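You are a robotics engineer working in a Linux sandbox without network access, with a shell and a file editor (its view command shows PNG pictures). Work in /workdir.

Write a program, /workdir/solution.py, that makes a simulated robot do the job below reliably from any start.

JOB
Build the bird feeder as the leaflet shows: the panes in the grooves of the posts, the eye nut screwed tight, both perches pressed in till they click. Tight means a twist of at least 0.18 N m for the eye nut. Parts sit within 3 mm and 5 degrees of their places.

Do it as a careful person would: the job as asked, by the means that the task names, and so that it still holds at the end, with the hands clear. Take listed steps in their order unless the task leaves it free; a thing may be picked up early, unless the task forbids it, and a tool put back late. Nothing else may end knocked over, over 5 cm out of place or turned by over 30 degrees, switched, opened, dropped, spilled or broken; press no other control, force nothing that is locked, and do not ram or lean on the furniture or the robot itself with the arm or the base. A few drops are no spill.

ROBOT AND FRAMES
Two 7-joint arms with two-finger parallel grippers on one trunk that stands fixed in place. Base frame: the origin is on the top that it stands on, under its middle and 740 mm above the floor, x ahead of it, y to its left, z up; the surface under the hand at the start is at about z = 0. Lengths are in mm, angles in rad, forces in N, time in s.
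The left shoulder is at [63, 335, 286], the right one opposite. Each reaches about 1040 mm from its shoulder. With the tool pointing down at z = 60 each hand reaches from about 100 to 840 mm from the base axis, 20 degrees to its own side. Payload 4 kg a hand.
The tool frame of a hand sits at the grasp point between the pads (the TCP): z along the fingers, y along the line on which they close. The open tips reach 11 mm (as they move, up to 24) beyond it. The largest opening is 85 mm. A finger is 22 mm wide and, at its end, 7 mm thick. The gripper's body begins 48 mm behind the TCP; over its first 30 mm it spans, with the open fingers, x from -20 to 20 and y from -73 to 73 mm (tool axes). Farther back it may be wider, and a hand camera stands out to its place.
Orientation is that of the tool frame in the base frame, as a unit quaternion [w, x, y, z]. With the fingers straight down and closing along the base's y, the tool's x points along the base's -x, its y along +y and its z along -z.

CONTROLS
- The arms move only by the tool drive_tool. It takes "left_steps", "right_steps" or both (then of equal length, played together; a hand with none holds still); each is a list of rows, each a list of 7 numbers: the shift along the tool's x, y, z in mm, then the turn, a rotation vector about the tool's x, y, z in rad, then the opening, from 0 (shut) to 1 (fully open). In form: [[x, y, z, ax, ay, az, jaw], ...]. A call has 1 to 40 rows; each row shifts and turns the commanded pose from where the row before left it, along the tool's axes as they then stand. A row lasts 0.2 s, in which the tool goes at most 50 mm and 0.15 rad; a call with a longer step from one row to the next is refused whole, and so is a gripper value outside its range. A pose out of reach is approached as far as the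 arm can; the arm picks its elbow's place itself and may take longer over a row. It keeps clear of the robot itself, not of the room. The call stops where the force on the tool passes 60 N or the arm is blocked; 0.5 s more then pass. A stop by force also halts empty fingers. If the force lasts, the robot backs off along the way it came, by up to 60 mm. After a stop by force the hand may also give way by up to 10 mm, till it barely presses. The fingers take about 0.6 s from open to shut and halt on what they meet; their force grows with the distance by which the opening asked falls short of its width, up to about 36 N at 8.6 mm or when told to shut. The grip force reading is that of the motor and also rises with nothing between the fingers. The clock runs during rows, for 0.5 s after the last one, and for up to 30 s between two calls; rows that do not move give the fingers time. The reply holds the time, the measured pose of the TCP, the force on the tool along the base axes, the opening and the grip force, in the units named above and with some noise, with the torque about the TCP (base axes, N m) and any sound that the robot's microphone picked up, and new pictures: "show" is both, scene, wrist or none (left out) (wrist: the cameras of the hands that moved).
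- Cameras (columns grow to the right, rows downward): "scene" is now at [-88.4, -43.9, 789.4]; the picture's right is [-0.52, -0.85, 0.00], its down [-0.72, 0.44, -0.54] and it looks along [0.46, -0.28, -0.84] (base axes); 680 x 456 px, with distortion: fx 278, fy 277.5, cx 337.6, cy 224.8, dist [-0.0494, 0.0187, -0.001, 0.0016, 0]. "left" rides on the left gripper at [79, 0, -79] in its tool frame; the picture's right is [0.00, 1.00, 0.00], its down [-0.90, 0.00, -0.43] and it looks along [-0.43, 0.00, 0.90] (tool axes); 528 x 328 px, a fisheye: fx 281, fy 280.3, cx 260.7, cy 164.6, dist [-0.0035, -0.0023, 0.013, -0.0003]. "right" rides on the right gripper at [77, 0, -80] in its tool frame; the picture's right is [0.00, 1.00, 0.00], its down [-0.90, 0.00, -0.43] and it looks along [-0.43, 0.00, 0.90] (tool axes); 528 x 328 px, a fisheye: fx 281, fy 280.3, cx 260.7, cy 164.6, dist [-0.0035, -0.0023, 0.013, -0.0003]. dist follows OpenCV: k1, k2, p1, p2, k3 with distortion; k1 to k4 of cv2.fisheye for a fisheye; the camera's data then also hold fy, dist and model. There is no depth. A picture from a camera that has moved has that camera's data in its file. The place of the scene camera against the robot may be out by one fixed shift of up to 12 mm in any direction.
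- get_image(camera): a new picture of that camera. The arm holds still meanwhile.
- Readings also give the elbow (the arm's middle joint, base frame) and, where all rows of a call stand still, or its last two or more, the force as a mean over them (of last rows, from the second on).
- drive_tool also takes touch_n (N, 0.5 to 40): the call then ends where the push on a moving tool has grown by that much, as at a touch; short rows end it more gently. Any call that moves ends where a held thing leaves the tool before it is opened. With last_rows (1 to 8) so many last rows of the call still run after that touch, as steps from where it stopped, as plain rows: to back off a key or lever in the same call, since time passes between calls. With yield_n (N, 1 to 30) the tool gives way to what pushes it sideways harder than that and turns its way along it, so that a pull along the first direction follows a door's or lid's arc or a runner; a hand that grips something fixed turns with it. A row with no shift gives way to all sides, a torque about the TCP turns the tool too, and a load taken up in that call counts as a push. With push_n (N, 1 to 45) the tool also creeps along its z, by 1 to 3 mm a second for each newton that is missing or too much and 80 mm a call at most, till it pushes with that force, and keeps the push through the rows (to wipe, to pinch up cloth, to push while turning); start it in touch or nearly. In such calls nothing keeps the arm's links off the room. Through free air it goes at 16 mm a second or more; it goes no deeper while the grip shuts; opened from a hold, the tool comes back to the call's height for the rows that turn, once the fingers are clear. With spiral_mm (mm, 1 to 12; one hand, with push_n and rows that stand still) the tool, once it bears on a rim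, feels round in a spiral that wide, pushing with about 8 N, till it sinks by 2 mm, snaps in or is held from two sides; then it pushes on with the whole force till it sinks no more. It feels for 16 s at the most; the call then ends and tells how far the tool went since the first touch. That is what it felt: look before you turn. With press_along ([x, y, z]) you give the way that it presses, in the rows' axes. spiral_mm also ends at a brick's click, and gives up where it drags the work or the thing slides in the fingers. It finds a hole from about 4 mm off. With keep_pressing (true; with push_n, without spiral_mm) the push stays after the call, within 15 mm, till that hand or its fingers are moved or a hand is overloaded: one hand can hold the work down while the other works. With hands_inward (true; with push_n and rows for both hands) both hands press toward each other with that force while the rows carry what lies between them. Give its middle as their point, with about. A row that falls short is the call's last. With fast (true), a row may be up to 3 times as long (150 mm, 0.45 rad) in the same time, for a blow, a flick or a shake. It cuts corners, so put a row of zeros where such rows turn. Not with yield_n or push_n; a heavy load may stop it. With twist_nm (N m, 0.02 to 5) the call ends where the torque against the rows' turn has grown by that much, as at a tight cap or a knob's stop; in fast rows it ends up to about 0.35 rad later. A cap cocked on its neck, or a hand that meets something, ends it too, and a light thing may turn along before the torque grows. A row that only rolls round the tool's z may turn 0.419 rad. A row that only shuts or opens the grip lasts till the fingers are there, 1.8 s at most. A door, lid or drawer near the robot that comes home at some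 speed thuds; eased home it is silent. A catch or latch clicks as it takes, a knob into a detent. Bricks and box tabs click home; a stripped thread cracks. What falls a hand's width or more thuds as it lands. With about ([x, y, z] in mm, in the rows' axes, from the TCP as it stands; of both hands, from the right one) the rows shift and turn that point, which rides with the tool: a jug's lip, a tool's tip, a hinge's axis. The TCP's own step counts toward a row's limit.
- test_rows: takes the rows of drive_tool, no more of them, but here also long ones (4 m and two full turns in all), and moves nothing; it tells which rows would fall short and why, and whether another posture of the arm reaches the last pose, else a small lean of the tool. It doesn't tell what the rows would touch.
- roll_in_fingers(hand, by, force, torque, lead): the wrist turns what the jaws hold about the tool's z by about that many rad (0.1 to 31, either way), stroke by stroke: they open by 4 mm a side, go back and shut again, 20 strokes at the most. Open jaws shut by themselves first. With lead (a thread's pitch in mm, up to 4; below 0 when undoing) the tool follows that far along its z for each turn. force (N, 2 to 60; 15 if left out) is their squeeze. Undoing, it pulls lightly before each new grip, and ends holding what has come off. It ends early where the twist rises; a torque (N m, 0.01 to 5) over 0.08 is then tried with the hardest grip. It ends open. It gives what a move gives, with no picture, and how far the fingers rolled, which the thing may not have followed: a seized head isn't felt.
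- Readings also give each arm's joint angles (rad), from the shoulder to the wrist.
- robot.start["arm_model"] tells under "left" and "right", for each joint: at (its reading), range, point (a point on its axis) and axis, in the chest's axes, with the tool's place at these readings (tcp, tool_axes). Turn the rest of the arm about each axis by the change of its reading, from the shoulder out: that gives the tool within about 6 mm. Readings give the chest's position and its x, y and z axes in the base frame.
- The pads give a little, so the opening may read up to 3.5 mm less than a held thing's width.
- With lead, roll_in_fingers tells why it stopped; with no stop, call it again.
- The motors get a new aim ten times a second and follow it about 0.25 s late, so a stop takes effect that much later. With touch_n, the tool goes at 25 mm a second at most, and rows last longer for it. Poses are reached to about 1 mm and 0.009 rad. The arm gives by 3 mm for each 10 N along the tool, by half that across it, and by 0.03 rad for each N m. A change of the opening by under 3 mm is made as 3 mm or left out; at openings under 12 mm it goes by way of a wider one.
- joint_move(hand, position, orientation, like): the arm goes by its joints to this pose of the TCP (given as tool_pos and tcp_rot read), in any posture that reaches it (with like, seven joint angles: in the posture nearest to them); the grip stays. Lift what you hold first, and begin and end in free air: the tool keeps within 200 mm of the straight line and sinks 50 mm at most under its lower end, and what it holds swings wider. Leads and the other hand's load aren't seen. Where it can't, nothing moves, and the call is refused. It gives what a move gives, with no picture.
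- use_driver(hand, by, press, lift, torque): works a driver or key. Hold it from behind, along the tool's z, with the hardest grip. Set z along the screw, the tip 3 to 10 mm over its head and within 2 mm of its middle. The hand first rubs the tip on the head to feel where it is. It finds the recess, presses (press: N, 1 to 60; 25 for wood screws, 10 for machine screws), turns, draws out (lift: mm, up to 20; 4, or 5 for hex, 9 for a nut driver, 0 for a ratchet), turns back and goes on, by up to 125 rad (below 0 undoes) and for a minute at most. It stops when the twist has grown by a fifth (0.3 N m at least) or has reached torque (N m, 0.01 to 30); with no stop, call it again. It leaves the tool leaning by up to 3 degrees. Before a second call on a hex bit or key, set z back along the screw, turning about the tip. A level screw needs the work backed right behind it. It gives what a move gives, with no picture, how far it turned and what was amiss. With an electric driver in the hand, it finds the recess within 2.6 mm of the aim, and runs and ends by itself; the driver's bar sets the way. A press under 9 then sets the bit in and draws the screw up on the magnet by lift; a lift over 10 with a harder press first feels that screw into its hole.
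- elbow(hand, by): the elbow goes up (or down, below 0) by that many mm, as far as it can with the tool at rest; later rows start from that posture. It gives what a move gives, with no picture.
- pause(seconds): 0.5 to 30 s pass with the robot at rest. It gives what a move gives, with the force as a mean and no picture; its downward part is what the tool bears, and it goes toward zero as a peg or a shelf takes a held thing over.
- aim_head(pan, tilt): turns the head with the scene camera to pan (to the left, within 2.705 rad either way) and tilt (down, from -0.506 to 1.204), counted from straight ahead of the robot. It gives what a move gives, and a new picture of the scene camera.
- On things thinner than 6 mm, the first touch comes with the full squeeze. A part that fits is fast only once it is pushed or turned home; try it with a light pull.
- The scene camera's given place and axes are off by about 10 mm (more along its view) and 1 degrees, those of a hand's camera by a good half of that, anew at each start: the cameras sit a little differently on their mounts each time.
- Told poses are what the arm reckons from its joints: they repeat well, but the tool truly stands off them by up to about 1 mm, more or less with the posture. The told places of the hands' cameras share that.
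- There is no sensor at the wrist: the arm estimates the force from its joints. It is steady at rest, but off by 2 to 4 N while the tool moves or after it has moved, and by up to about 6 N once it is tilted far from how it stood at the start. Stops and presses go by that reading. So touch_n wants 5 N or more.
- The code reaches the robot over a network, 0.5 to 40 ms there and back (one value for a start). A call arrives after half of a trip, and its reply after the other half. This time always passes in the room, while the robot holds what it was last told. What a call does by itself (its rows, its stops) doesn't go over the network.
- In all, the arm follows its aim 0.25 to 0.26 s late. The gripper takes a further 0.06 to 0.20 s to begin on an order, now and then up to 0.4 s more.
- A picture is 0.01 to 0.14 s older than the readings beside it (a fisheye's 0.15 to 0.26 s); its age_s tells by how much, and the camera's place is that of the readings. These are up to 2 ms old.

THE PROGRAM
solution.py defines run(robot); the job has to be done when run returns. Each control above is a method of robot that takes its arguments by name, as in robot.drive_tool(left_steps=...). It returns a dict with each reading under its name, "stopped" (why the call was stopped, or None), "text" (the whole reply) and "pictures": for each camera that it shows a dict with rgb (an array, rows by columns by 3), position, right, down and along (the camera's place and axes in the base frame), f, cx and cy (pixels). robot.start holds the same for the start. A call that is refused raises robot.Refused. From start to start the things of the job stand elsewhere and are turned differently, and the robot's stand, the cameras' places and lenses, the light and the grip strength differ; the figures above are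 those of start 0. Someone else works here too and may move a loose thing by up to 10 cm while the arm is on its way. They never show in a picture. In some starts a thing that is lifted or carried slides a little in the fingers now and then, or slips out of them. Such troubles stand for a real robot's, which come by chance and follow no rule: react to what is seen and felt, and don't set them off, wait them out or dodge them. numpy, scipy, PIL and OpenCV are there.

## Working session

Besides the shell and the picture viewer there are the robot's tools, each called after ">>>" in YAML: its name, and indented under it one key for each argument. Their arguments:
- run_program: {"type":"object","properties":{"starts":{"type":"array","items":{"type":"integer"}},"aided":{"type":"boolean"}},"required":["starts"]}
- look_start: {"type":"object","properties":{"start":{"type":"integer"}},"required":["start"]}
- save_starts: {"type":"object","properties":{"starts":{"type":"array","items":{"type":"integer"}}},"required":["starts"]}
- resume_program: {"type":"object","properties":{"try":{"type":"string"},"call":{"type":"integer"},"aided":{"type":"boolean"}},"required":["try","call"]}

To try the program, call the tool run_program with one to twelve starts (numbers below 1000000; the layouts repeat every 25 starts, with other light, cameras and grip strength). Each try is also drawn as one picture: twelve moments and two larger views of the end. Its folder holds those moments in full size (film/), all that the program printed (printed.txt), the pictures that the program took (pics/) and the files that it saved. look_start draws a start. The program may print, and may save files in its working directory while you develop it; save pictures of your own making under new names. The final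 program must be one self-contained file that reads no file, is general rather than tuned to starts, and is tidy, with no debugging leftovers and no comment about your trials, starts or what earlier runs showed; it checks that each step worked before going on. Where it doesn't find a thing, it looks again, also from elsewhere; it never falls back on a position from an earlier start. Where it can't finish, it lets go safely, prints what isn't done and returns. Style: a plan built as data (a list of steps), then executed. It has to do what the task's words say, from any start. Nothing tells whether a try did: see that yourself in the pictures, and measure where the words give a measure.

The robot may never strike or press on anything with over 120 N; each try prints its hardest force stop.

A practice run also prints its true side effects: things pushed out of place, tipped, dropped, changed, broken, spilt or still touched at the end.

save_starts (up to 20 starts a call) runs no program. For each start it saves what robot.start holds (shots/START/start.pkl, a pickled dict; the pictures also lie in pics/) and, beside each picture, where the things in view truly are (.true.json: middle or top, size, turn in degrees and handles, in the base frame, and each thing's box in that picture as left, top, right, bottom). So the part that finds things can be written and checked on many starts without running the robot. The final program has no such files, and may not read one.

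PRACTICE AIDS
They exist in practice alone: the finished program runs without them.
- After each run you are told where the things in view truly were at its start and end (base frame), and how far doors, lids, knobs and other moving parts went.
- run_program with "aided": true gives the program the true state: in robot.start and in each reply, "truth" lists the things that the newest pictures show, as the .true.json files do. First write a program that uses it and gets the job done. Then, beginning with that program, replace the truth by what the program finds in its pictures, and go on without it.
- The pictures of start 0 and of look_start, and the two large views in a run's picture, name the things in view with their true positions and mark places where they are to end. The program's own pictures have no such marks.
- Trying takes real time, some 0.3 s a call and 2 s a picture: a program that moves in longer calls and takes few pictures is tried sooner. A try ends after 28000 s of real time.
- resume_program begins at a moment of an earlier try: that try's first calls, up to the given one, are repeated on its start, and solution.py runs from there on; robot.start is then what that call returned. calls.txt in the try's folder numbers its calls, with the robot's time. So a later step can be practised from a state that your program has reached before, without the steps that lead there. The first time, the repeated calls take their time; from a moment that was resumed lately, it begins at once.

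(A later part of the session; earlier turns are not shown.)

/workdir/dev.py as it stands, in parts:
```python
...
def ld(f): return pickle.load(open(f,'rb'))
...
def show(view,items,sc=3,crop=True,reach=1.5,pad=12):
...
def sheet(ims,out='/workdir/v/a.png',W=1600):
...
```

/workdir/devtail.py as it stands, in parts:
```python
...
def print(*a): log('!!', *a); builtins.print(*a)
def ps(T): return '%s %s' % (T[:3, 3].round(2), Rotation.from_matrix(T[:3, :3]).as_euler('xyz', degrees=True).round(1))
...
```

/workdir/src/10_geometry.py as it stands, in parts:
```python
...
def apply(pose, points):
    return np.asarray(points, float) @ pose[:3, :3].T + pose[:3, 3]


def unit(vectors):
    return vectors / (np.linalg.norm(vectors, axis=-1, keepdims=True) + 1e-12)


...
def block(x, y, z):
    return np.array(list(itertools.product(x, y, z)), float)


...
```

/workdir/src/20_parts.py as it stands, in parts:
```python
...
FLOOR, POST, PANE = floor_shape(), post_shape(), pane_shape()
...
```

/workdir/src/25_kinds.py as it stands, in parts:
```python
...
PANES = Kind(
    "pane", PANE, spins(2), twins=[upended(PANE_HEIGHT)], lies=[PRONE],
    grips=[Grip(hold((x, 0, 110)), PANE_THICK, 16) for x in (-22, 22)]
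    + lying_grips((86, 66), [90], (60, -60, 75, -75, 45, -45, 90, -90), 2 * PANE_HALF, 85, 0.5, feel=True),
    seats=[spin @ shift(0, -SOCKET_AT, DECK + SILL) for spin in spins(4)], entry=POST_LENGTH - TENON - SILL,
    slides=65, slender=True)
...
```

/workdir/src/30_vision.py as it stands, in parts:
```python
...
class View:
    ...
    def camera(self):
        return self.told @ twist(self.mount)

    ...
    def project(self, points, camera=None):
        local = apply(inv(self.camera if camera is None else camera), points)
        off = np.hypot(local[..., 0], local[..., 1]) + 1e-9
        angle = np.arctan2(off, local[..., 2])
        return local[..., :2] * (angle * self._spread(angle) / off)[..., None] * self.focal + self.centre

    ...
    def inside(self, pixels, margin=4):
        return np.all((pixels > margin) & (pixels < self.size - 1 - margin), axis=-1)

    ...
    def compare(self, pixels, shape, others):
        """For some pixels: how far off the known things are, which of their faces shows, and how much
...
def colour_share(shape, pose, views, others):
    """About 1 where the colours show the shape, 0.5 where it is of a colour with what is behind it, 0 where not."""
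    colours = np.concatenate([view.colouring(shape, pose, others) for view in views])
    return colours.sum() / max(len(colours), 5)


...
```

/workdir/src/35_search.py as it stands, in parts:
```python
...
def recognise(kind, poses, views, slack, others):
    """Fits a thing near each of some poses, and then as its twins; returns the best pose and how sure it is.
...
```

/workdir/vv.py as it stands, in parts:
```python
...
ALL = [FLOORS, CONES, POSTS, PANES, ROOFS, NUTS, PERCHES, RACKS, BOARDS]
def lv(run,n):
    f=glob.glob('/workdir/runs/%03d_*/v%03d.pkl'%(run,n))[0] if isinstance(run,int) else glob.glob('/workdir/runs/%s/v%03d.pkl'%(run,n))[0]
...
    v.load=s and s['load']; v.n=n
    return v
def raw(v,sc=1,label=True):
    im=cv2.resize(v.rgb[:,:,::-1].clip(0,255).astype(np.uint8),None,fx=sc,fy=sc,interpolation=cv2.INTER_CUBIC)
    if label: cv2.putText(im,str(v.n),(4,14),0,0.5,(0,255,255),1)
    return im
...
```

```bash
cd /workdir; sed -n '/^STEP 3/,$p' runs/014_start4/log.txt | cut -c1-200 | grep -v "seen floor" | head -150
```

```text
STEP 3 set the seed cone over the rod after call 30 t 67.8 cpu 15
   grip 4.95 [627.03  -7.63  56.29] [180.   44.9 151.7] [ 502.68 -226.07   66.01] [-180.    45.  -104.7] 0
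   seen seed cone v[14] 0.97 moved [-1.32  0.1   0.11] [-0.1  0.1  0. ] -> [633.33 -10.89   8.41] [ -0.1   0.2 -28.2]
   gripped 16.8 [-0.63  0.69  0.24]
   held seed cone v[15] 0.92 moved [-0.7  -0.09 -0.37] [ 0.  -0.2  0. ] -> [ 505.27 -218.38  215.55] [ 0.  -0.2 75.4] 11.1 11.2
   entered False 175.75 [-0.2 -1.3 -0.8]
   lowered 0.85 [-0.5 -2.1 -0.6]
   seen seed cone v[16] 0.83 moved [-0.42 -0.18  0.04] [ 0.  -0.2  0. ] -> [ 505.58 -219.17   17.95] [ 0.  -0.2 75.3]
   inspected True [-0.42 -0.18  0.04] [ 0.04 -0.24  0.  ]
STEP 4 set post 1 in its socket after call 47 t 120.6 cpu 15
   grip 5.7 [ 630.07 -402.62  133.23] [-179.8   -0.2   -1.3] [ 448.98 -186.41  124.88] [-180.    -0.   -74.7] 0.0
   seen post v[17] 0.98 moved [-0.6  -0.08 -0.27] [-0.2  0.2 -0.2] -> [ 629.85 -402.33    9.96] [-0.1  0.1 -1.5]
   gripped 18.0 [ 0.32 -0.23  0.16]
   side 19 0.9 [-7.54  5.16 -0.05]
   held post v[18, 19] 0.89 moved [-0.29 -0.08 -0.31] [-0.1 -0.5 -0.3] -> [ 448.75 -185.89   31.49] [ -0.2  -0.4 -74.9] 23.0 23.2
   entered False 7.92 [ 0.1 -0.5 -0.2]
   lowered -0.08 [-0.3 -1.7  1.2]
   side 21 0.88 [-0.04  0.63 -0.1 ]
   seen post v[20, 21] 0.91 moved [-0.23  0.24  0.11] [ 0.1  0.  -0.6] -> [ 449.45 -185.92    1.88] [  0.   -0.2 -75.4]
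   inspected True [-0.23  0.24  0.11] [ 0.06  0.01 -0.56]
   leans [[0.1, 0.3]]
STEP 5 set post 2 in its socket after call 65 t 155.8 cpu 17
   grip 5.47 [ 628.88 -467.78  133.39] [-180.     0.   -91.5] [ 538.01 -161.72  124.74] [180.   -0.2 -74.8] 0.0
   seen post v[22] 0.96 moved [ 0.26 -0.41 -0.1 ] [ 0.  -0.   1.1] -> [ 628.64 -467.31   10.29] [  0.   -0.  179.6]
   gripped 18.0 [-0.19 -0.54 -0.71]
   side 24 0.92 [ 0.16 -0.25 -0.14]
   held post v[23, 24] 0.88 moved [ 0.6  -0.36 -1.53] [-0.  -0.3  0. ] -> [ 537.21 -162.21   31.47] [   0.3   -0.3 -165. ] 27.7 26.9
   entered False 8.9 [-1.1 -0.1 -0.1]
   lowered -0.2 [ 0.5 -0.8  1.5]
   side 26 0.91 [-0.21  0.6   0.19]
   seen post v[25, 26] 0.90 moved [-0.33 -0.05  0.27] [-0.1  0.1 -0.6] -> [ 538.56 -162.3     2.12] [  -0.     0.1 -165.5]
   inspected True [-0.33 -0.05  0.27] [-0.1   0.13 -0.6 ]
   leans [[0.0, -0.2], [0.2, 0.4]]
STEP 6 set post 3 in its socket after call 82 t 182.4 cpu 18
   grip 4.9 [ 627.93 -532.61  133.04] [-179.8    0.2   88.7] [ 562.21 -251.04  125.  ] [-180.     0.1  105.1] 0.0
   seen post v[27] 0.99 moved [-0.1   0.3   0.09] [-0.1  0.   0.2] -> [ 627.27 -533.17   10.13] [ 0.1  0.3 88.9]
   gripped 18.0 [ 0.5  -0.32  1.23]
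   side 29 0.91 [ 0.08 -0.49 -0.13]
   held post v[28, 29] 0.89 moved [-0.44  0.09  0.97] [ 0.1 -0.2 -0.1] -> [ 562.18 -251.44   33.57] [  0.2  -0.1 104.9] 26.2 25.8
   entered False 8.1 [-0.3 -0.5  0.3]
   lowered -0.3 [-0.7 -0.4  0.3]
   side 31 0.9 [ 0.03 -0.1   0.01]
   seen post v[30, 31] 0.88 moved [ 0.69 -0.12  0.85] [-0.2 -0.1 -1. ] -> [ 562.24 -249.94    2.83] [ -0.1  -0.  104.3]
   inspected True [ 0.69 -0.12  0.85] [-0.16 -0.08 -1.  ]
   leans [[-0.3, 0.5], [0.1, -0.3], [0.1, 0.3]]
STEP 7 set post 4 in its socket after call 99 t 211.1 cpu 20
   grip 4.17 [ 626.19 -597.51  134.  ] [-180.     0.2   88.8] [ 473.62 -274.71  125.05] [179.9   0.   15.3] 0.0
   seen post v[32] 0.98 moved [ 0.43 -0.06 -0.59] [ 0.  -0.1  0.5] -> [ 626.2  -597.45   10.41] [ 0.1  0.1 89.3]
   gripped 18.0 [ 0.43  0.35 -0.19]
   side 34 0.88 [-0.02  0.25  0.19]
   held post v[33, 34] 0.87 moved [ 0.02 -0.9  -1.64] [-0.3 -0.3  0.1] -> [ 473.61 -274.75   31.16] [ 0.  -0.2 15.5] 26.6 26.7
   entered False 8.49 [ 0.3 -0.9 -0.3]
   lowered 0.19 [ 0.1 -0.4  1.5]
   side 36 0.85 [-0.05  0.07 -0.13]
   seen post v[35, 36] 0.86 moved [ 0.28  0.06 -0.1 ] [ 0.  -0.2  0.3] -> [ 473.9  -274.97    2.  ] [-0.1 -0.1 15.5]
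   inspected True [ 0.28  0.06 -0.1 ] [ 0.   -0.19  0.3 ]
   leans [[-0.2, 0.0], [0.0, 0.4], [0.0, -0.3], [0.2, 0.2]]
STEP 8 slide pane 1 into its grooves after call 116 t 240.2 cpu 22
   grip 4.01 [ 528.41 -458.54  116.32] [177.6   0.5 -91.4] [ 515.24 -168.24  139.89] [179.9   0.1  15.2] 0
   seen pane v[37] 0.95 moved [-1.04  0.23 -0.06] [0.  0.7 0.4] -> [ 524.1  -436.48    6.56] [ 2.4  0.2 89. ]
   gripped 2.8 [ 0.04 -0.07 -0.07]
   side 39 0.86 [-0.38  0.06 -0.23]
   leans [[-0.1, 0.1], [0.1, 0.4], [-0.0, -0.3], [0.2, 0.3]]
   held pane v[38, 39] 0.87 moved [-2.46  0.29 -0.12] [0.  1.1 0.2] -> [ 496.16 -174.18  147.3 ] [   0.1    0.8 -165. ] 14.6 15.3
   entered False 95.37 [-0.3 -0.8  0.2]
   lowered 0.17 [-0.5 -0.1  1.3]
   side 41 0.86 [0.05 0.32 0.2 ]
   seen pane v[40, 41] 0.81 moved [ 0.03 -0.08 -0.15] [-0.5 -0.  -0.4] -> [ 494.15 -174.14   29.8 ] [  -0.4   -0.  -165.1]
   inspected True [ 0.03 -0.08 -0.15] [-0.52 -0.03 -0.35]
   leans [[-0.1, 0.0], [0.1, 0.4], [0.1, -0.3], [0.1, 0.3]]
STEP 9 slide pane 2 into its grooves after call 134 t 274.6 cpu 23
   grip 3.74 [ 428.63 -456.19  115.74] [177.2  -0.3 -91.1] [ 544.78 -185.07  140.03] [180.    0.1 105.2] 0
   seen pane v[42] 0.96 moved [ 0.81 -1.08  0.25] [-0.5 -0.4 -0.2] -> [ 424.83 -433.85    5.95] [ 2.3 -0.1 88.7]
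   gripped 2.8 [ 0.12 -0.56  0.11]
      [140 t285] stopped in row 5 (right hand): the held thing left the tool; the commanded pose is now the measured one
!! slide pane 2 into its grooves: the part slipped out of the fingers
   seen board with the rack v[43, 44, 45] 0.94 moved [ 0.15 -0.09  0.59] [ 0.  -0.1 -0. ] -> [ 523.07 -498.28    0.44] [-0.  -0.1 -1.2]
   seen pane v[43, 44, 45] 0.85 moved [-0.28 -0.7  -0.42] [-0.4  0.3 -0.1] -> [ 422.42 -558.4     6.84] [ 2.1  0.3 88.8]
   seen pane v[43, 44, 45] 0.88 moved [ -2.58   1.27 -29.04] [1.8 0.5 0.2] -> [ 423.72 -436.6     6.84] [ -3.9  -0.4 -91.2]
   grip 3.74 [ 430.8  -458.03  116.73] [176.1  -0.4 -91.2] [ 544.78 -185.07  140.03] [180.    0.1 105.2] 0
   seen pane v[46] 0.93 moved [-0.2  -0.18  0.07] [-0.1 -0.2  0.2] -> [ 423.9 -436.8    6.9] [ 3.8  0.1 88.9]
   gripped 2.8 [ 0.01 -0.01 -0.2 ]
   side 48 0.85 [ 0.68 -0.51 -0.5 ]
   leans [[0.0, 0.0], [-1.0, 2.1], [0.2, -0.2], [0.0, 0.1]]
   held pane v[47, 48] 0.83 moved [1.9  0.1  1.59] [-0.  -0.7 -0.1] -> [ 551.07 -208.41  149.17] [  0.1  -0.9 -75. ] 16.6 15.5
   entered False 95.7 [ 0.4 -0.2  0.9]
   lowered 0.3 [-0.1 -0.3  1.1]
   side 50 0.86 [-0.08 -0.07  0.21]
   seen pane v[49, 50] 0.92 moved [-0.01  1.53  0.32] [-0.3  0.  -0. ] -> [ 551.73 -205.97   30.35] [ -0.4  -0.2 -74.7]
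   inspected True [-0.01  1.53  0.32] [-0.32  0.02 -0.01]
   leans [[0.0, -0.1], [-0.5, 0.3], [-0.0, 0.1], [0.1, -0.2]]
STEP 10 slide pane 3 into its grooves after call 167 t 353.0 cpu 29
   grip 4.02 [ 525.19 -582.61  117.44] [178.4   0.4 -91.2] [ 467.29 -251.51  140.15] [180.   -0.2 -74.7] 0
   seen pane v[51] 0.76 moved [-1.19 -1.91  0.03] [-1.8 -0.2 -2.4] -> [ 524.59 -560.97    7.62] [-0.2 -0.6 86.3]
   gripped 3.2 [ 0.32  1.46 -0.14]
   side 53 0.87 [ 0.16  0.48 -0.04]
   leans [[0.1, 0.4], [-0.4, -0.0], [-0.2, 0.3], [-0.0, -0.1]]
   held pane v[52, 53] 0.93 moved [0.98 0.18 0.3 ] [ 0.   0.1 -0. ] -> [ 460.66 -229.64  148.88] [  0.1   0.2 105.2] 22.5 22.7
   entered False 95.67 [-0.2 -0.1 -0.1]
   lowered -0.33 [ 0.1 -0.4  0.1]
   side 55 0.85 [-0.4  -0.35 -0.  ]
   seen pane v[54, 55] 0.74 moved [-0.01  1.61  1.37] [-0.4  0.  -0. ] -> [ 460.11 -230.92   31.44] [ -0.4   0.2 105.2]
   inspected True [-0.01  1.61  1.37] [-0.38  0.01 -0.  ]
   leans [[0.0, 0.1], [-0.2, 0.1], [-0.2, 0.2], [-0.0, 0.3]]
STEP 11 slide pane 4 into its grooves after call 185 t 387.9 cpu 31
   grip 3.39 [ 426.06 -579.96  116.87] [177.9  -0.3 -91.2] [ 539.27 -256.78  140.19] [179.8   0.   15.2] 0
   seen pane v[56] 0.92 moved [-0.54  0.56 -0.04] [ 0.6  0.4 -0.2] -> [ 421.86 -558.93    6.82] [ 2.8  0.7 88.7]
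   gripped 2.8 [ 0.33 -0.14  0.24]
   side 58 0.86 [ 0.15 -0.02 -0.12]
   leans [[0.4, 0.4], [-0.1, -0.0], [-0.2, 0.1], [-0.1, 0.4]]
   held pane v[57, 58] 0.74 moved [1.17 0.29 1.36] [ 0.1 -0.7 -0.3] -> [ 516.64 -263.76  149.12] [   0.3   -0.8 -165.2] 13.7 14.6
   entered False 95.89 [-0.5 -0.9 -0.3]
   lowered -0.31 [0.3 0.1 0.9]
   side 60 0.83 [ 0.07  0.22 -0.03]
   seen pane v[59, 60] 0.44 moved [0.02 0.06 0.77] [-0.  -0.   0.2] -> [ 518.07 -263.07   31.03] [   0.    -0.1 -164.5]
   inspected False [-0. -0. -0.] [-0.  0.  0.]
!! slide pane 4 into its grooves: the pane does not sit as it should
   seen pane v[61, 62, 63] 0.77 moved [-9.56  1.34 -0.71] [ 0.7  8.  -0.7] -> [ 527.64 -261.77   29.54] [   0.8    7.9 -165.2]
   grip -inf
   grip -inf
!! slide pane 4 into its grooves: no grip fits the pane
   grip -inf
   grip -inf
!! slide pane 4 into its grooves: no grip fits the pane
   grip -inf
   grip -inf
!! slide pane 4 into its grooves: no grip fits the pane
   grip -inf
   grip -inf
!! slide pane 4 into its grooves: no grip fits the pane
   grip -inf
   grip -inf
!! slide pane 4 into its grooves: no grip fits the pane
!! GAVE UP at 11 slide pane 4 into its grooves
```

```bash
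cd /workdir; cat vv.py; sed -n '/^STEP 11/,$p' runs/014_start5/log.txt | cut -c1-200 | head -24; grep -E "seen pane|held pane" runs/014_start5/log.txt | cut -c1-120
```

```text
from dev import *
ALL = [FLOORS, CONES, POSTS, PANES, ROOFS, NUTS, PERCHES, RACKS, BOARDS]
def lv(run,n):
    f=glob.glob('/workdir/runs/%03d_*/v%03d.pkl'%(run,n))[0] if isinstance(run,int) else glob.glob('/workdir/runs/%s/v%03d.pkl'%(run,n))[0]
    d=ld(f); v=View(d['pic'],d['tool'],d['gap'],d['mount'],d['cast'] if d.get('cast') is not None else table_tone([d['pic']])); v.d=d; s=d['state']
    v.items=[(ALL[k].shape,p) for k,p,q in s['parts']] if s else []; v.fix=[]
    v.load=s and s['load']; v.n=n
    return v
def raw(v,sc=1,label=True):
    im=cv2.resize(v.rgb[:,:,::-1].clip(0,255).astype(np.uint8),None,fx=sc,fy=sc,interpolation=cv2.INTER_CUBIC)
    if label: cv2.putText(im,str(v.n),(4,14),0,0.5,(0,255,255),1)
    return im
if __name__=='__main__':
    run=sys.argv[1]; run=int(run) if run.isdigit() else run; sc=float(sys.argv[2]); ims=[]
    for a in sys.argv[3:]:
        v=lv(run,int(a.rstrip('o')))
        ims.append(show(v,v.items+v.fix,sc,crop=False) if a.endswith('o') else raw(v,sc))
    sheet(ims)
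STEP 11 slide pane 4 into its grooves after call 179 t 353.9 cpu 26
   grip 4.19 [ 415.94 -581.42  118.32] [-179.9   -0.5  -91.3] [ 556.78 -249.29  140.21] [179.9   0.    2.2] 0
   seen pane v[54] 0.55 moved [0.56 1.84 0.01] [ 1.1  0.  -0.3] -> [ 414.78 -559.71    8.15] [ 1.   0.5 88.4]
   gripped 2.6 [-0.1  -0.14  0.61]
   seen floor v[55] 0.84 moved [ 0.03 -0.08 -0.22] [0.1 0.  0.1] -> [ 532.94 -204.6    -0.1 ] [-0.1  0.   2.3]
   side 56 0.87 [0.04 0.09 0.31]
   leans [[0.7, -0.5], [0.0, 0.3], [0.1, -0.1], [-0.4, -0.2]]
   held pane v[55, 56] 0.82 moved [ 0.1  -0.25  0.22] [-0.  -0.1 -0.6] -> [ 534.91 -249.58  148.82] [  -0.    -0.1 -178.2] 17.9 17.7
   entered False 95.35 [0.  0.1 1.6]
   lowered 0.15 [ 0.6 -0.7  2.6]
   seen floor v[57] 0.81 moved [ 0.08  0.26 -0.02] [ 0.1  0.  -0.1] -> [ 533.02 -204.33   -0.12] [0.  0.1 2.2]
   side 58 0.84 [-0.3  -0.41  0.06]
   seen pane v[57, 58] 0.41 moved [-0.01  0.36  0.93] [-0.1  0.  -0.2] -> [ 534.85 -250.66   30.79] [  -0.1   -0.1 -178. ]
   inspected False [ 0. -0. -0.] [-0.  0.  0.]
!! slide pane 4 into its grooves: the pane does not sit as it should
   seen floor v[59, 60, 61] 0.98 moved [ 0.03 -0.19  0.12] [ 0.  -0.   0.1] -> [ 533.05 -204.53    0.  ] [0.  0.  2.3]
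   seen pane v[59, 60, 61] 0.66 moved [-223.89  248.79  -32.61] [ 92.7 -11.    5.3] -> [ 768.12 -490.26   -3.08] [ 93.3 -10.3 178.3]
   seen pane v[62, 63, 64] 0.53 moved [  0.06  -3.39 100.91] [177.9   2.   -2.4] -> [ 769.34 -389.71  -12.17] [89.  11.6 -0.1]
!! slide pane 4 into its grooves: the pane is not where it seemed to be
   seen board with the rack v[65, 66, 67] 0.97 moved [0.17 0.17 0.24] [-0.1 -0.1 -0.1] -> [ 516.88 -499.33    0.51] [-0.1 -0.1 -1.1]
   seen pane v[65, 66, 67] 0.60 moved [37.72 -4.21 32.13] [ -5.6 -89.   -6.1] -> [ 730.87 -457.33   -2.33] [92.9  3.5 89.8]
   seen pane v[68, 69, 70] 0.50 moved [ 0.71 -4.02  0.42] [-4.   0.2 -0.8] -> [ 731.09 -456.87   -6.4 ] [88.9  4.3 90.1]
!! slide pane 4 into its grooves: the pane is not where it seemed to be
   seen board with the rack v[71, 72, 73] 0.96 moved [ 0.07 -0.15 -0.12] [ 0. -0.  0.] -> [ 516.95 -499.49    0.39] [-0.1 -0.1 -1.1]
   seen pane v[8, 9, 10] 0.63 moved [-108.4   -60.32    8.15] [-0.4  0.3 88.7] -> [ 416.6  -560.32    8.15] [-0.1  0.5 8
   seen pane v[8, 9, 10] 0.66 moved [-106.65   64.26    9.63] [ 1.4  1.8 88.7] -> [ 418.35 -435.74    9.63] [ 2.   0.3 8
   seen pane v[8, 9, 10] 0.66 moved [ -9.23 -61.86   8.42] [ 1.3  2.  88.8] -> [ 515.77 -561.86    8.42] [ 2.2  0.5 88.8
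   seen pane v[8, 9, 10] 0.73 moved [-6.68 62.16  7.98] [ 1.5  1.7 88.6] -> [ 518.32 -437.84    7.98] [ 2.1  0.2 88.6]
   seen pane v[37] 0.76 moved [-1.08 -0.66 -0.09] [0.1 0.  0.1] -> [ 518.95 -438.94    7.87] [ 2.2  0.2 88.7]
   held pane v[38, 39] 0.78 moved [ 0.71 -0.09  0.1 ] [ 0.1 -0.2 -0.3] -> [ 530.17 -158.87  148.3 ] [   0.3   -0.5 -178.
   seen pane v[40, 41] 0.78 moved [ 0.17 -0.7  -0.11] [-0.3 -0.2  0.3] -> [ 530.6  -157.7    29.89] [  -0.4   -0.3 -177.
   seen pane v[42] 0.88 moved [-0.03 -1.26 -0.01] [-0.3  0.2 -0.9] -> [ 419.61 -435.8     9.57] [ 1.7  0.5 87.8]
   held pane v[43, 44] 0.83 moved [ 0.75 -0.27 -1.78] [ 0.2 -0.2 -0.2] -> [ 578.92 -202.95  146.02] [  0.   -0.2 -88.4] 
   seen pane v[45, 46] 0.80 moved [-0.01  1.25  0.3 ] [-0.3 -0.   0.6] -> [ 580.2  -202.53   30.52] [ -0.4  -0.1 -87.1]
   seen pane v[47] 0.72 moved [-2.07 -0.87 -0.11] [-0.3  0.2 -1.3] -> [ 516.59 -563.95    8.3 ] [ 1.9  0.7 87.5]
   held pane v[48, 49] 0.84 moved [ 2.44 -0.4   0.49] [-0.  -0.8 -0.3] -> [ 487.01 -209.04  148.86] [ -0.   -1.  -88.2] 
   held pane v[50, 51] 0.84 moved [-0.02 -0.65 -0.11] [-0.1 -0.   0.1] -> [ 486.42 -206.59  147.94] [ -0.3  -0.1 -87.2] 
   seen pane v[52, 53] 0.80 moved [-0.02 -1.57  1.14] [ 0.4  0.  -0. ] -> [ 485.39 -206.29   31.29] [  0.4  -0.1 -87.8]
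   seen pane v[54] 0.55 moved [0.56 1.84 0.01] [ 1.1  0.  -0.3] -> [ 414.78 -559.71    8.15] [ 1.   0.5 88.4]
   held pane v[55, 56] 0.82 moved [ 0.1  -0.25  0.22] [-0.  -0.1 -0.6] -> [ 534.91 -249.58  148.82] [  -0.    -0.1 -178.
   seen pane v[57, 58] 0.41 moved [-0.01  0.36  0.93] [-0.1  0.  -0.2] -> [ 534.85 -250.66   30.79] [  -0.1   -0.1 -178.
   seen pane v[59, 60, 61] 0.66 moved [-223.89  248.79  -32.61] [ 92.7 -11.    5.3] -> [ 768.12 -490.26   -3.08] [ 93.3 
   seen pane v[62, 63, 64] 0.53 moved [  0.06  -3.39 100.91] [177.9   2.   -2.4] -> [ 769.34 -389.71  -12.17] [89.  11.6
   seen pane v[65, 66, 67] 0.60 moved [37.72 -4.21 32.13] [ -5.6 -89.   -6.1] -> [ 730.87 -457.33   -2.33] [92.9  3.5 89
   seen pane v[68, 69, 70] 0.50 moved [ 0.71 -4.02  0.42] [-4.   0.2 -0.8] -> [ 731.09 -456.87   -6.4 ] [88.9  4.3 90.1]
   seen pane v[71, 72, 73] 0.68 moved [-14.35  -2.47   0.36] [ 6.5  0.4 -0. ] -> [ 731.07 -471.81   -3.94] [99.4  3.5 90
   seen pane v[74, 75, 76] 0.60 moved [ 0.7   1.52 -1.58] [ 1.2 -0.2  2.3] -> [ 729.75 -471.01   -2.22] [100.6   1.3  89
```

```bash
cd /workdir; python3 vv.py 014_start4 1.5 59o 60o 61o 62o 2>&1 | tail -3
```

```text
(no output)
```

View /workdir/v/a.png

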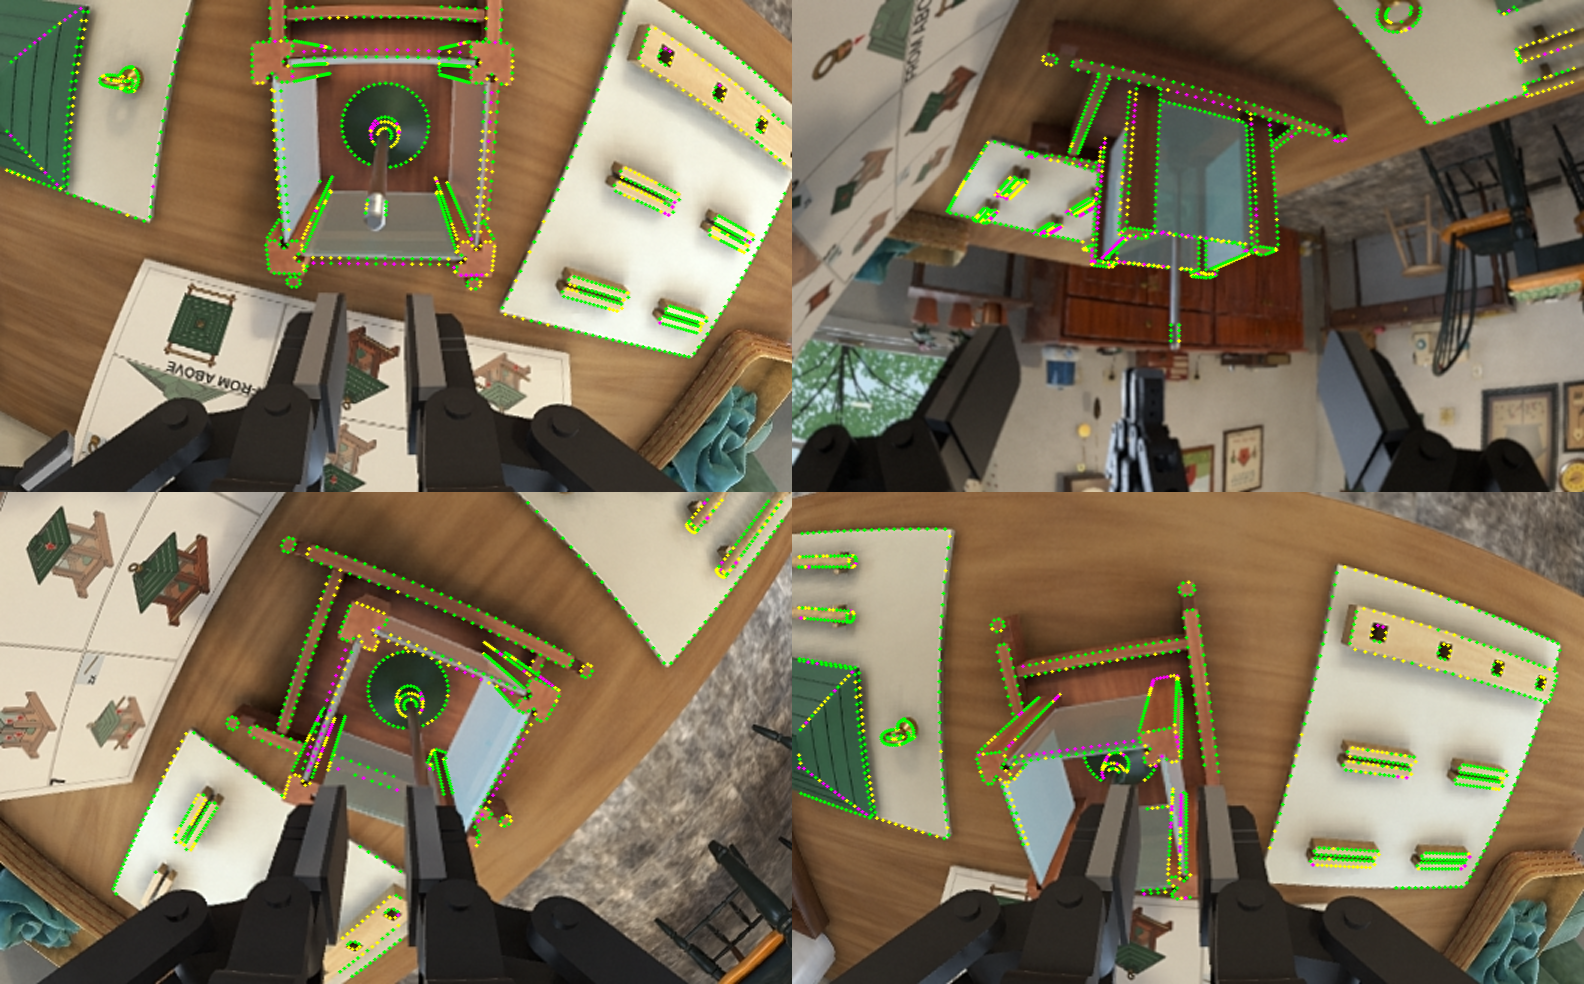

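```bash
cd /workdir; cat > t6.py <<'E'
from vv import *
ims=[]
for run,n in (('014_start4',51),('014_start5',54),('014_start5',47),('014_start5',42)):
    v=lv(run,n); w=lv(run,n+1)
    tr=[t for t in v.d['truth'] if 'pane' in t['name']]; t=min(tr,key=lambda t:np.linalg.norm(np.array(t['centre'])[:2]-v.tool[:2,3]))
    P=min((p for s,p in v.items if s is PANE),key=lambda p:np.linalg.norm(p[:2,3]-v.tool[:2,3])); oth=[(s,p) for s,p in v.items if p is not P]
    Q,sure=recognise(PANES,[P],[v],(3,.5,1),oth); print(t['centre'],t['yaw'],t['tilt'],apply(P,(0,0,50)),apply(Q,(0,0,50)),ps(Q),sure,colour_share(PANE,Q,[v],oth))
    ims+=[show(v,[(PANE,Q)],2,crop=False)[:500,300:760],raw(v,2)[:500,300:760]]
sheet(ims,W=1850)
E
python3 t6.py
```

```text
[524.0, -560.0, 58.0] 89.0 3 [ 524.05 -560.13   57.63] [ 524.36 -561.49   57.61] [ 524.59 -560.97    7.62] rpy [-0.23 -0.62 86.33] 0.7628865979381443 0.9267441426783708
[418.0, -559.0, 58.0] 89.0 3 [ 416.53 -559.91   58.14] [ 415.7  -559.3    58.14] [ 414.78 -559.71    8.15] rpy [ 1.04  0.5  88.36] 0.5510204081632653 0.9381793564565302
[518.0, -561.0, 58.0] 89.0 3 [ 517.66 -561.5    58.39] [ 518.25 -563.38   58.27] [ 516.59 -563.95    8.3 ] rpy [ 1.87  0.73 87.53] 0.7216494845360825 0.7294239929115882
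[420.0, -435.0, 58.0] 89.0 3 [ 420.12 -435.5    59.59] [ 421.15 -435.38   59.55] [ 419.61 -435.8     9.57] rpy [ 1.74  0.55 87.78] 0.8762886597938144 0.6004876831742949
```

View /workdir/v/a.png

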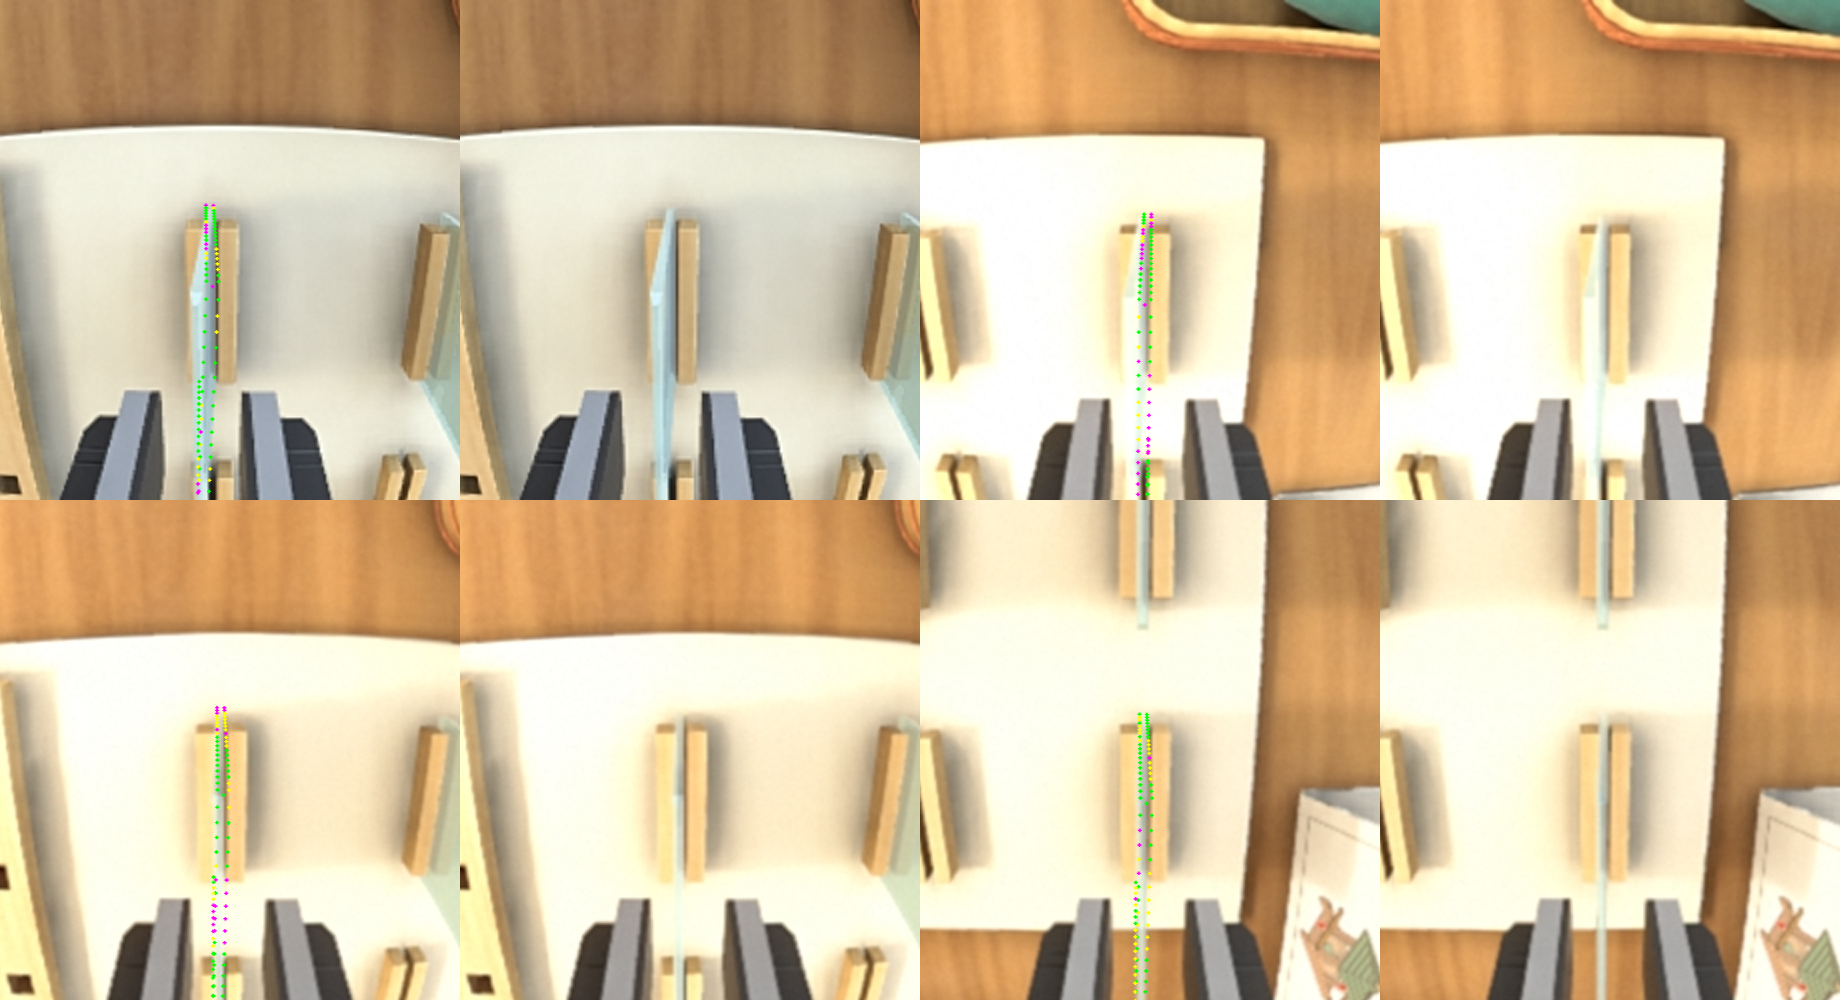

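```bash
cd /workdir; python3 vv.py 014_start5 1.5 8 9 55 57 2>&1 | tail -3; cat > t7.py <<'E'
from vv import *
# tones of the glass by what lies behind it
out={}
for run in ('014_start4','014_start5'):
    fin=ld(sorted(glob.glob('/workdir/runs/%s/v*.pkl'%run))[50])
    for n in range(11,60):
        v=lv(run,n)
        if v.d['side']=='left' and 0: continue
        for s,p in v.items:
            if s is not PANE: continue
            oth=[(a,b) for a,b in v.items if b is not p]
            pts=apply(p,block(np.linspace(-30,30,7),(0,),np.linspace(25,90,7))); px=v.project(pts); k=v.inside(px)
            eye=v.camera[:3,3]
            if k.sum()<5 or abs(unit(pts[24]-eye)@p[:3,1])<0.15: continue
            pts,px=pts[k],px[k]; d,f,c=v.compare(px,PANE,oth); k=np.linalg.norm(pts-eye,axis=1)<d
            for q,ff,cc in zip(px[k],f[k],c[k]):
                bg='table' if ff<0 else 'fingers' if ff<10000 else [kk.name for kk in ALL if kk.shape is oth[ff//10000-1][0]][0]
                out.setdefault((run[-1],v.d['side'][0],bg),[]).append((*v.tones[int(q[1]+.5),int(q[0]+.5)],cc))
for k in sorted(out):
    a=np.array(out[k])
    if len(a)>25: print(k,len(a),'red',np.percentile(a[:,0],(10,50,90)),'blue',np.percentile(a[:,1],(10,50,90)),'col %.2f'%a[:,2].mean())
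E
python3 t7.py
```

```text
('4', 'l', 'board with the rack') 630 red [-0.51 -0.47 -0.43] blue [0.42 0.45 0.47] col 0.88
('4', 'l', 'floor') 91 red [-0.48 -0.41 -0.36] blue [0.37 0.4  0.41] col 0.96
('4', 'l', 'pane') 72 red [-0.59 -0.57 -0.54] blue [0.44 0.45 0.46] col 0.41
('4', 'l', 'post') 123 red [-0.5  -0.44 -0.39] blue [0.4  0.48 0.51] col 0.90
('4', 'l', 'seed cone') 48 red [-0.48 -0.46 -0.45] blue [0.39 0.41 0.42] col 0.92
('4', 'l', 'table') 1751 red [-0.5  -0.45 -0.37] blue [0.42 0.46 0.5 ] col 0.90
('4', 'r', 'board with the rack') 925 red [-0.5  -0.43 -0.34] blue [0.27 0.36 0.48] col 0.88
('4', 'r', 'floor') 491 red [-0.43 -0.31 -0.05] blue [0.24 0.45 0.49] col 0.71
('4', 'r', 'post') 74 red [-0.43 -0.31 -0.06] blue [0.22 0.46 0.49] col 0.65
('4', 'r', 'table') 431 red [-0.45 -0.37 -0.25] blue [0.24 0.3  0.48] col 0.94
('5', 'l', 'board with the rack') 509 red [-0.45 -0.4  -0.36] blue [0.4  0.43 0.45] col 0.92
('5', 'l', 'floor') 89 red [-0.41 -0.36 -0.3 ] blue [0.33 0.36 0.47] col 0.96
('5', 'l', 'pane') 169 red [-0.51 -0.48 -0.45] blue [0.41 0.43 0.46] col 0.48
('5', 'l', 'post') 167 red [-0.45 -0.41 -0.31] blue [0.36 0.39 0.49] col 0.94
('5', 'l', 'seed cone') 48 red [-0.42 -0.33 -0.29] blue [0.34 0.35 0.37] col 0.96
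('5', 'l', 'table') 1309 red [-0.46 -0.4  -0.31] blue [0.39 0.44 0.49] col 0.93
('5', 'r', 'board with the rack') 772 red [-0.41 -0.38 -0.33] blue [0.33 0.36 0.39] col 0.79
('5', 'r', 'floor') 560 red [-0.34 -0.18 -0.03] blue [0.23 0.36 0.47] col 0.62
('5', 'r', 'post') 94 red [-0.37 -0.21 -0.04] blue [0.23 0.4  0.49] col 0.66
('5', 'r', 'table') 438 red [-0.37 -0.34 -0.29] blue [0.31 0.35 0.37] col 0.97
```

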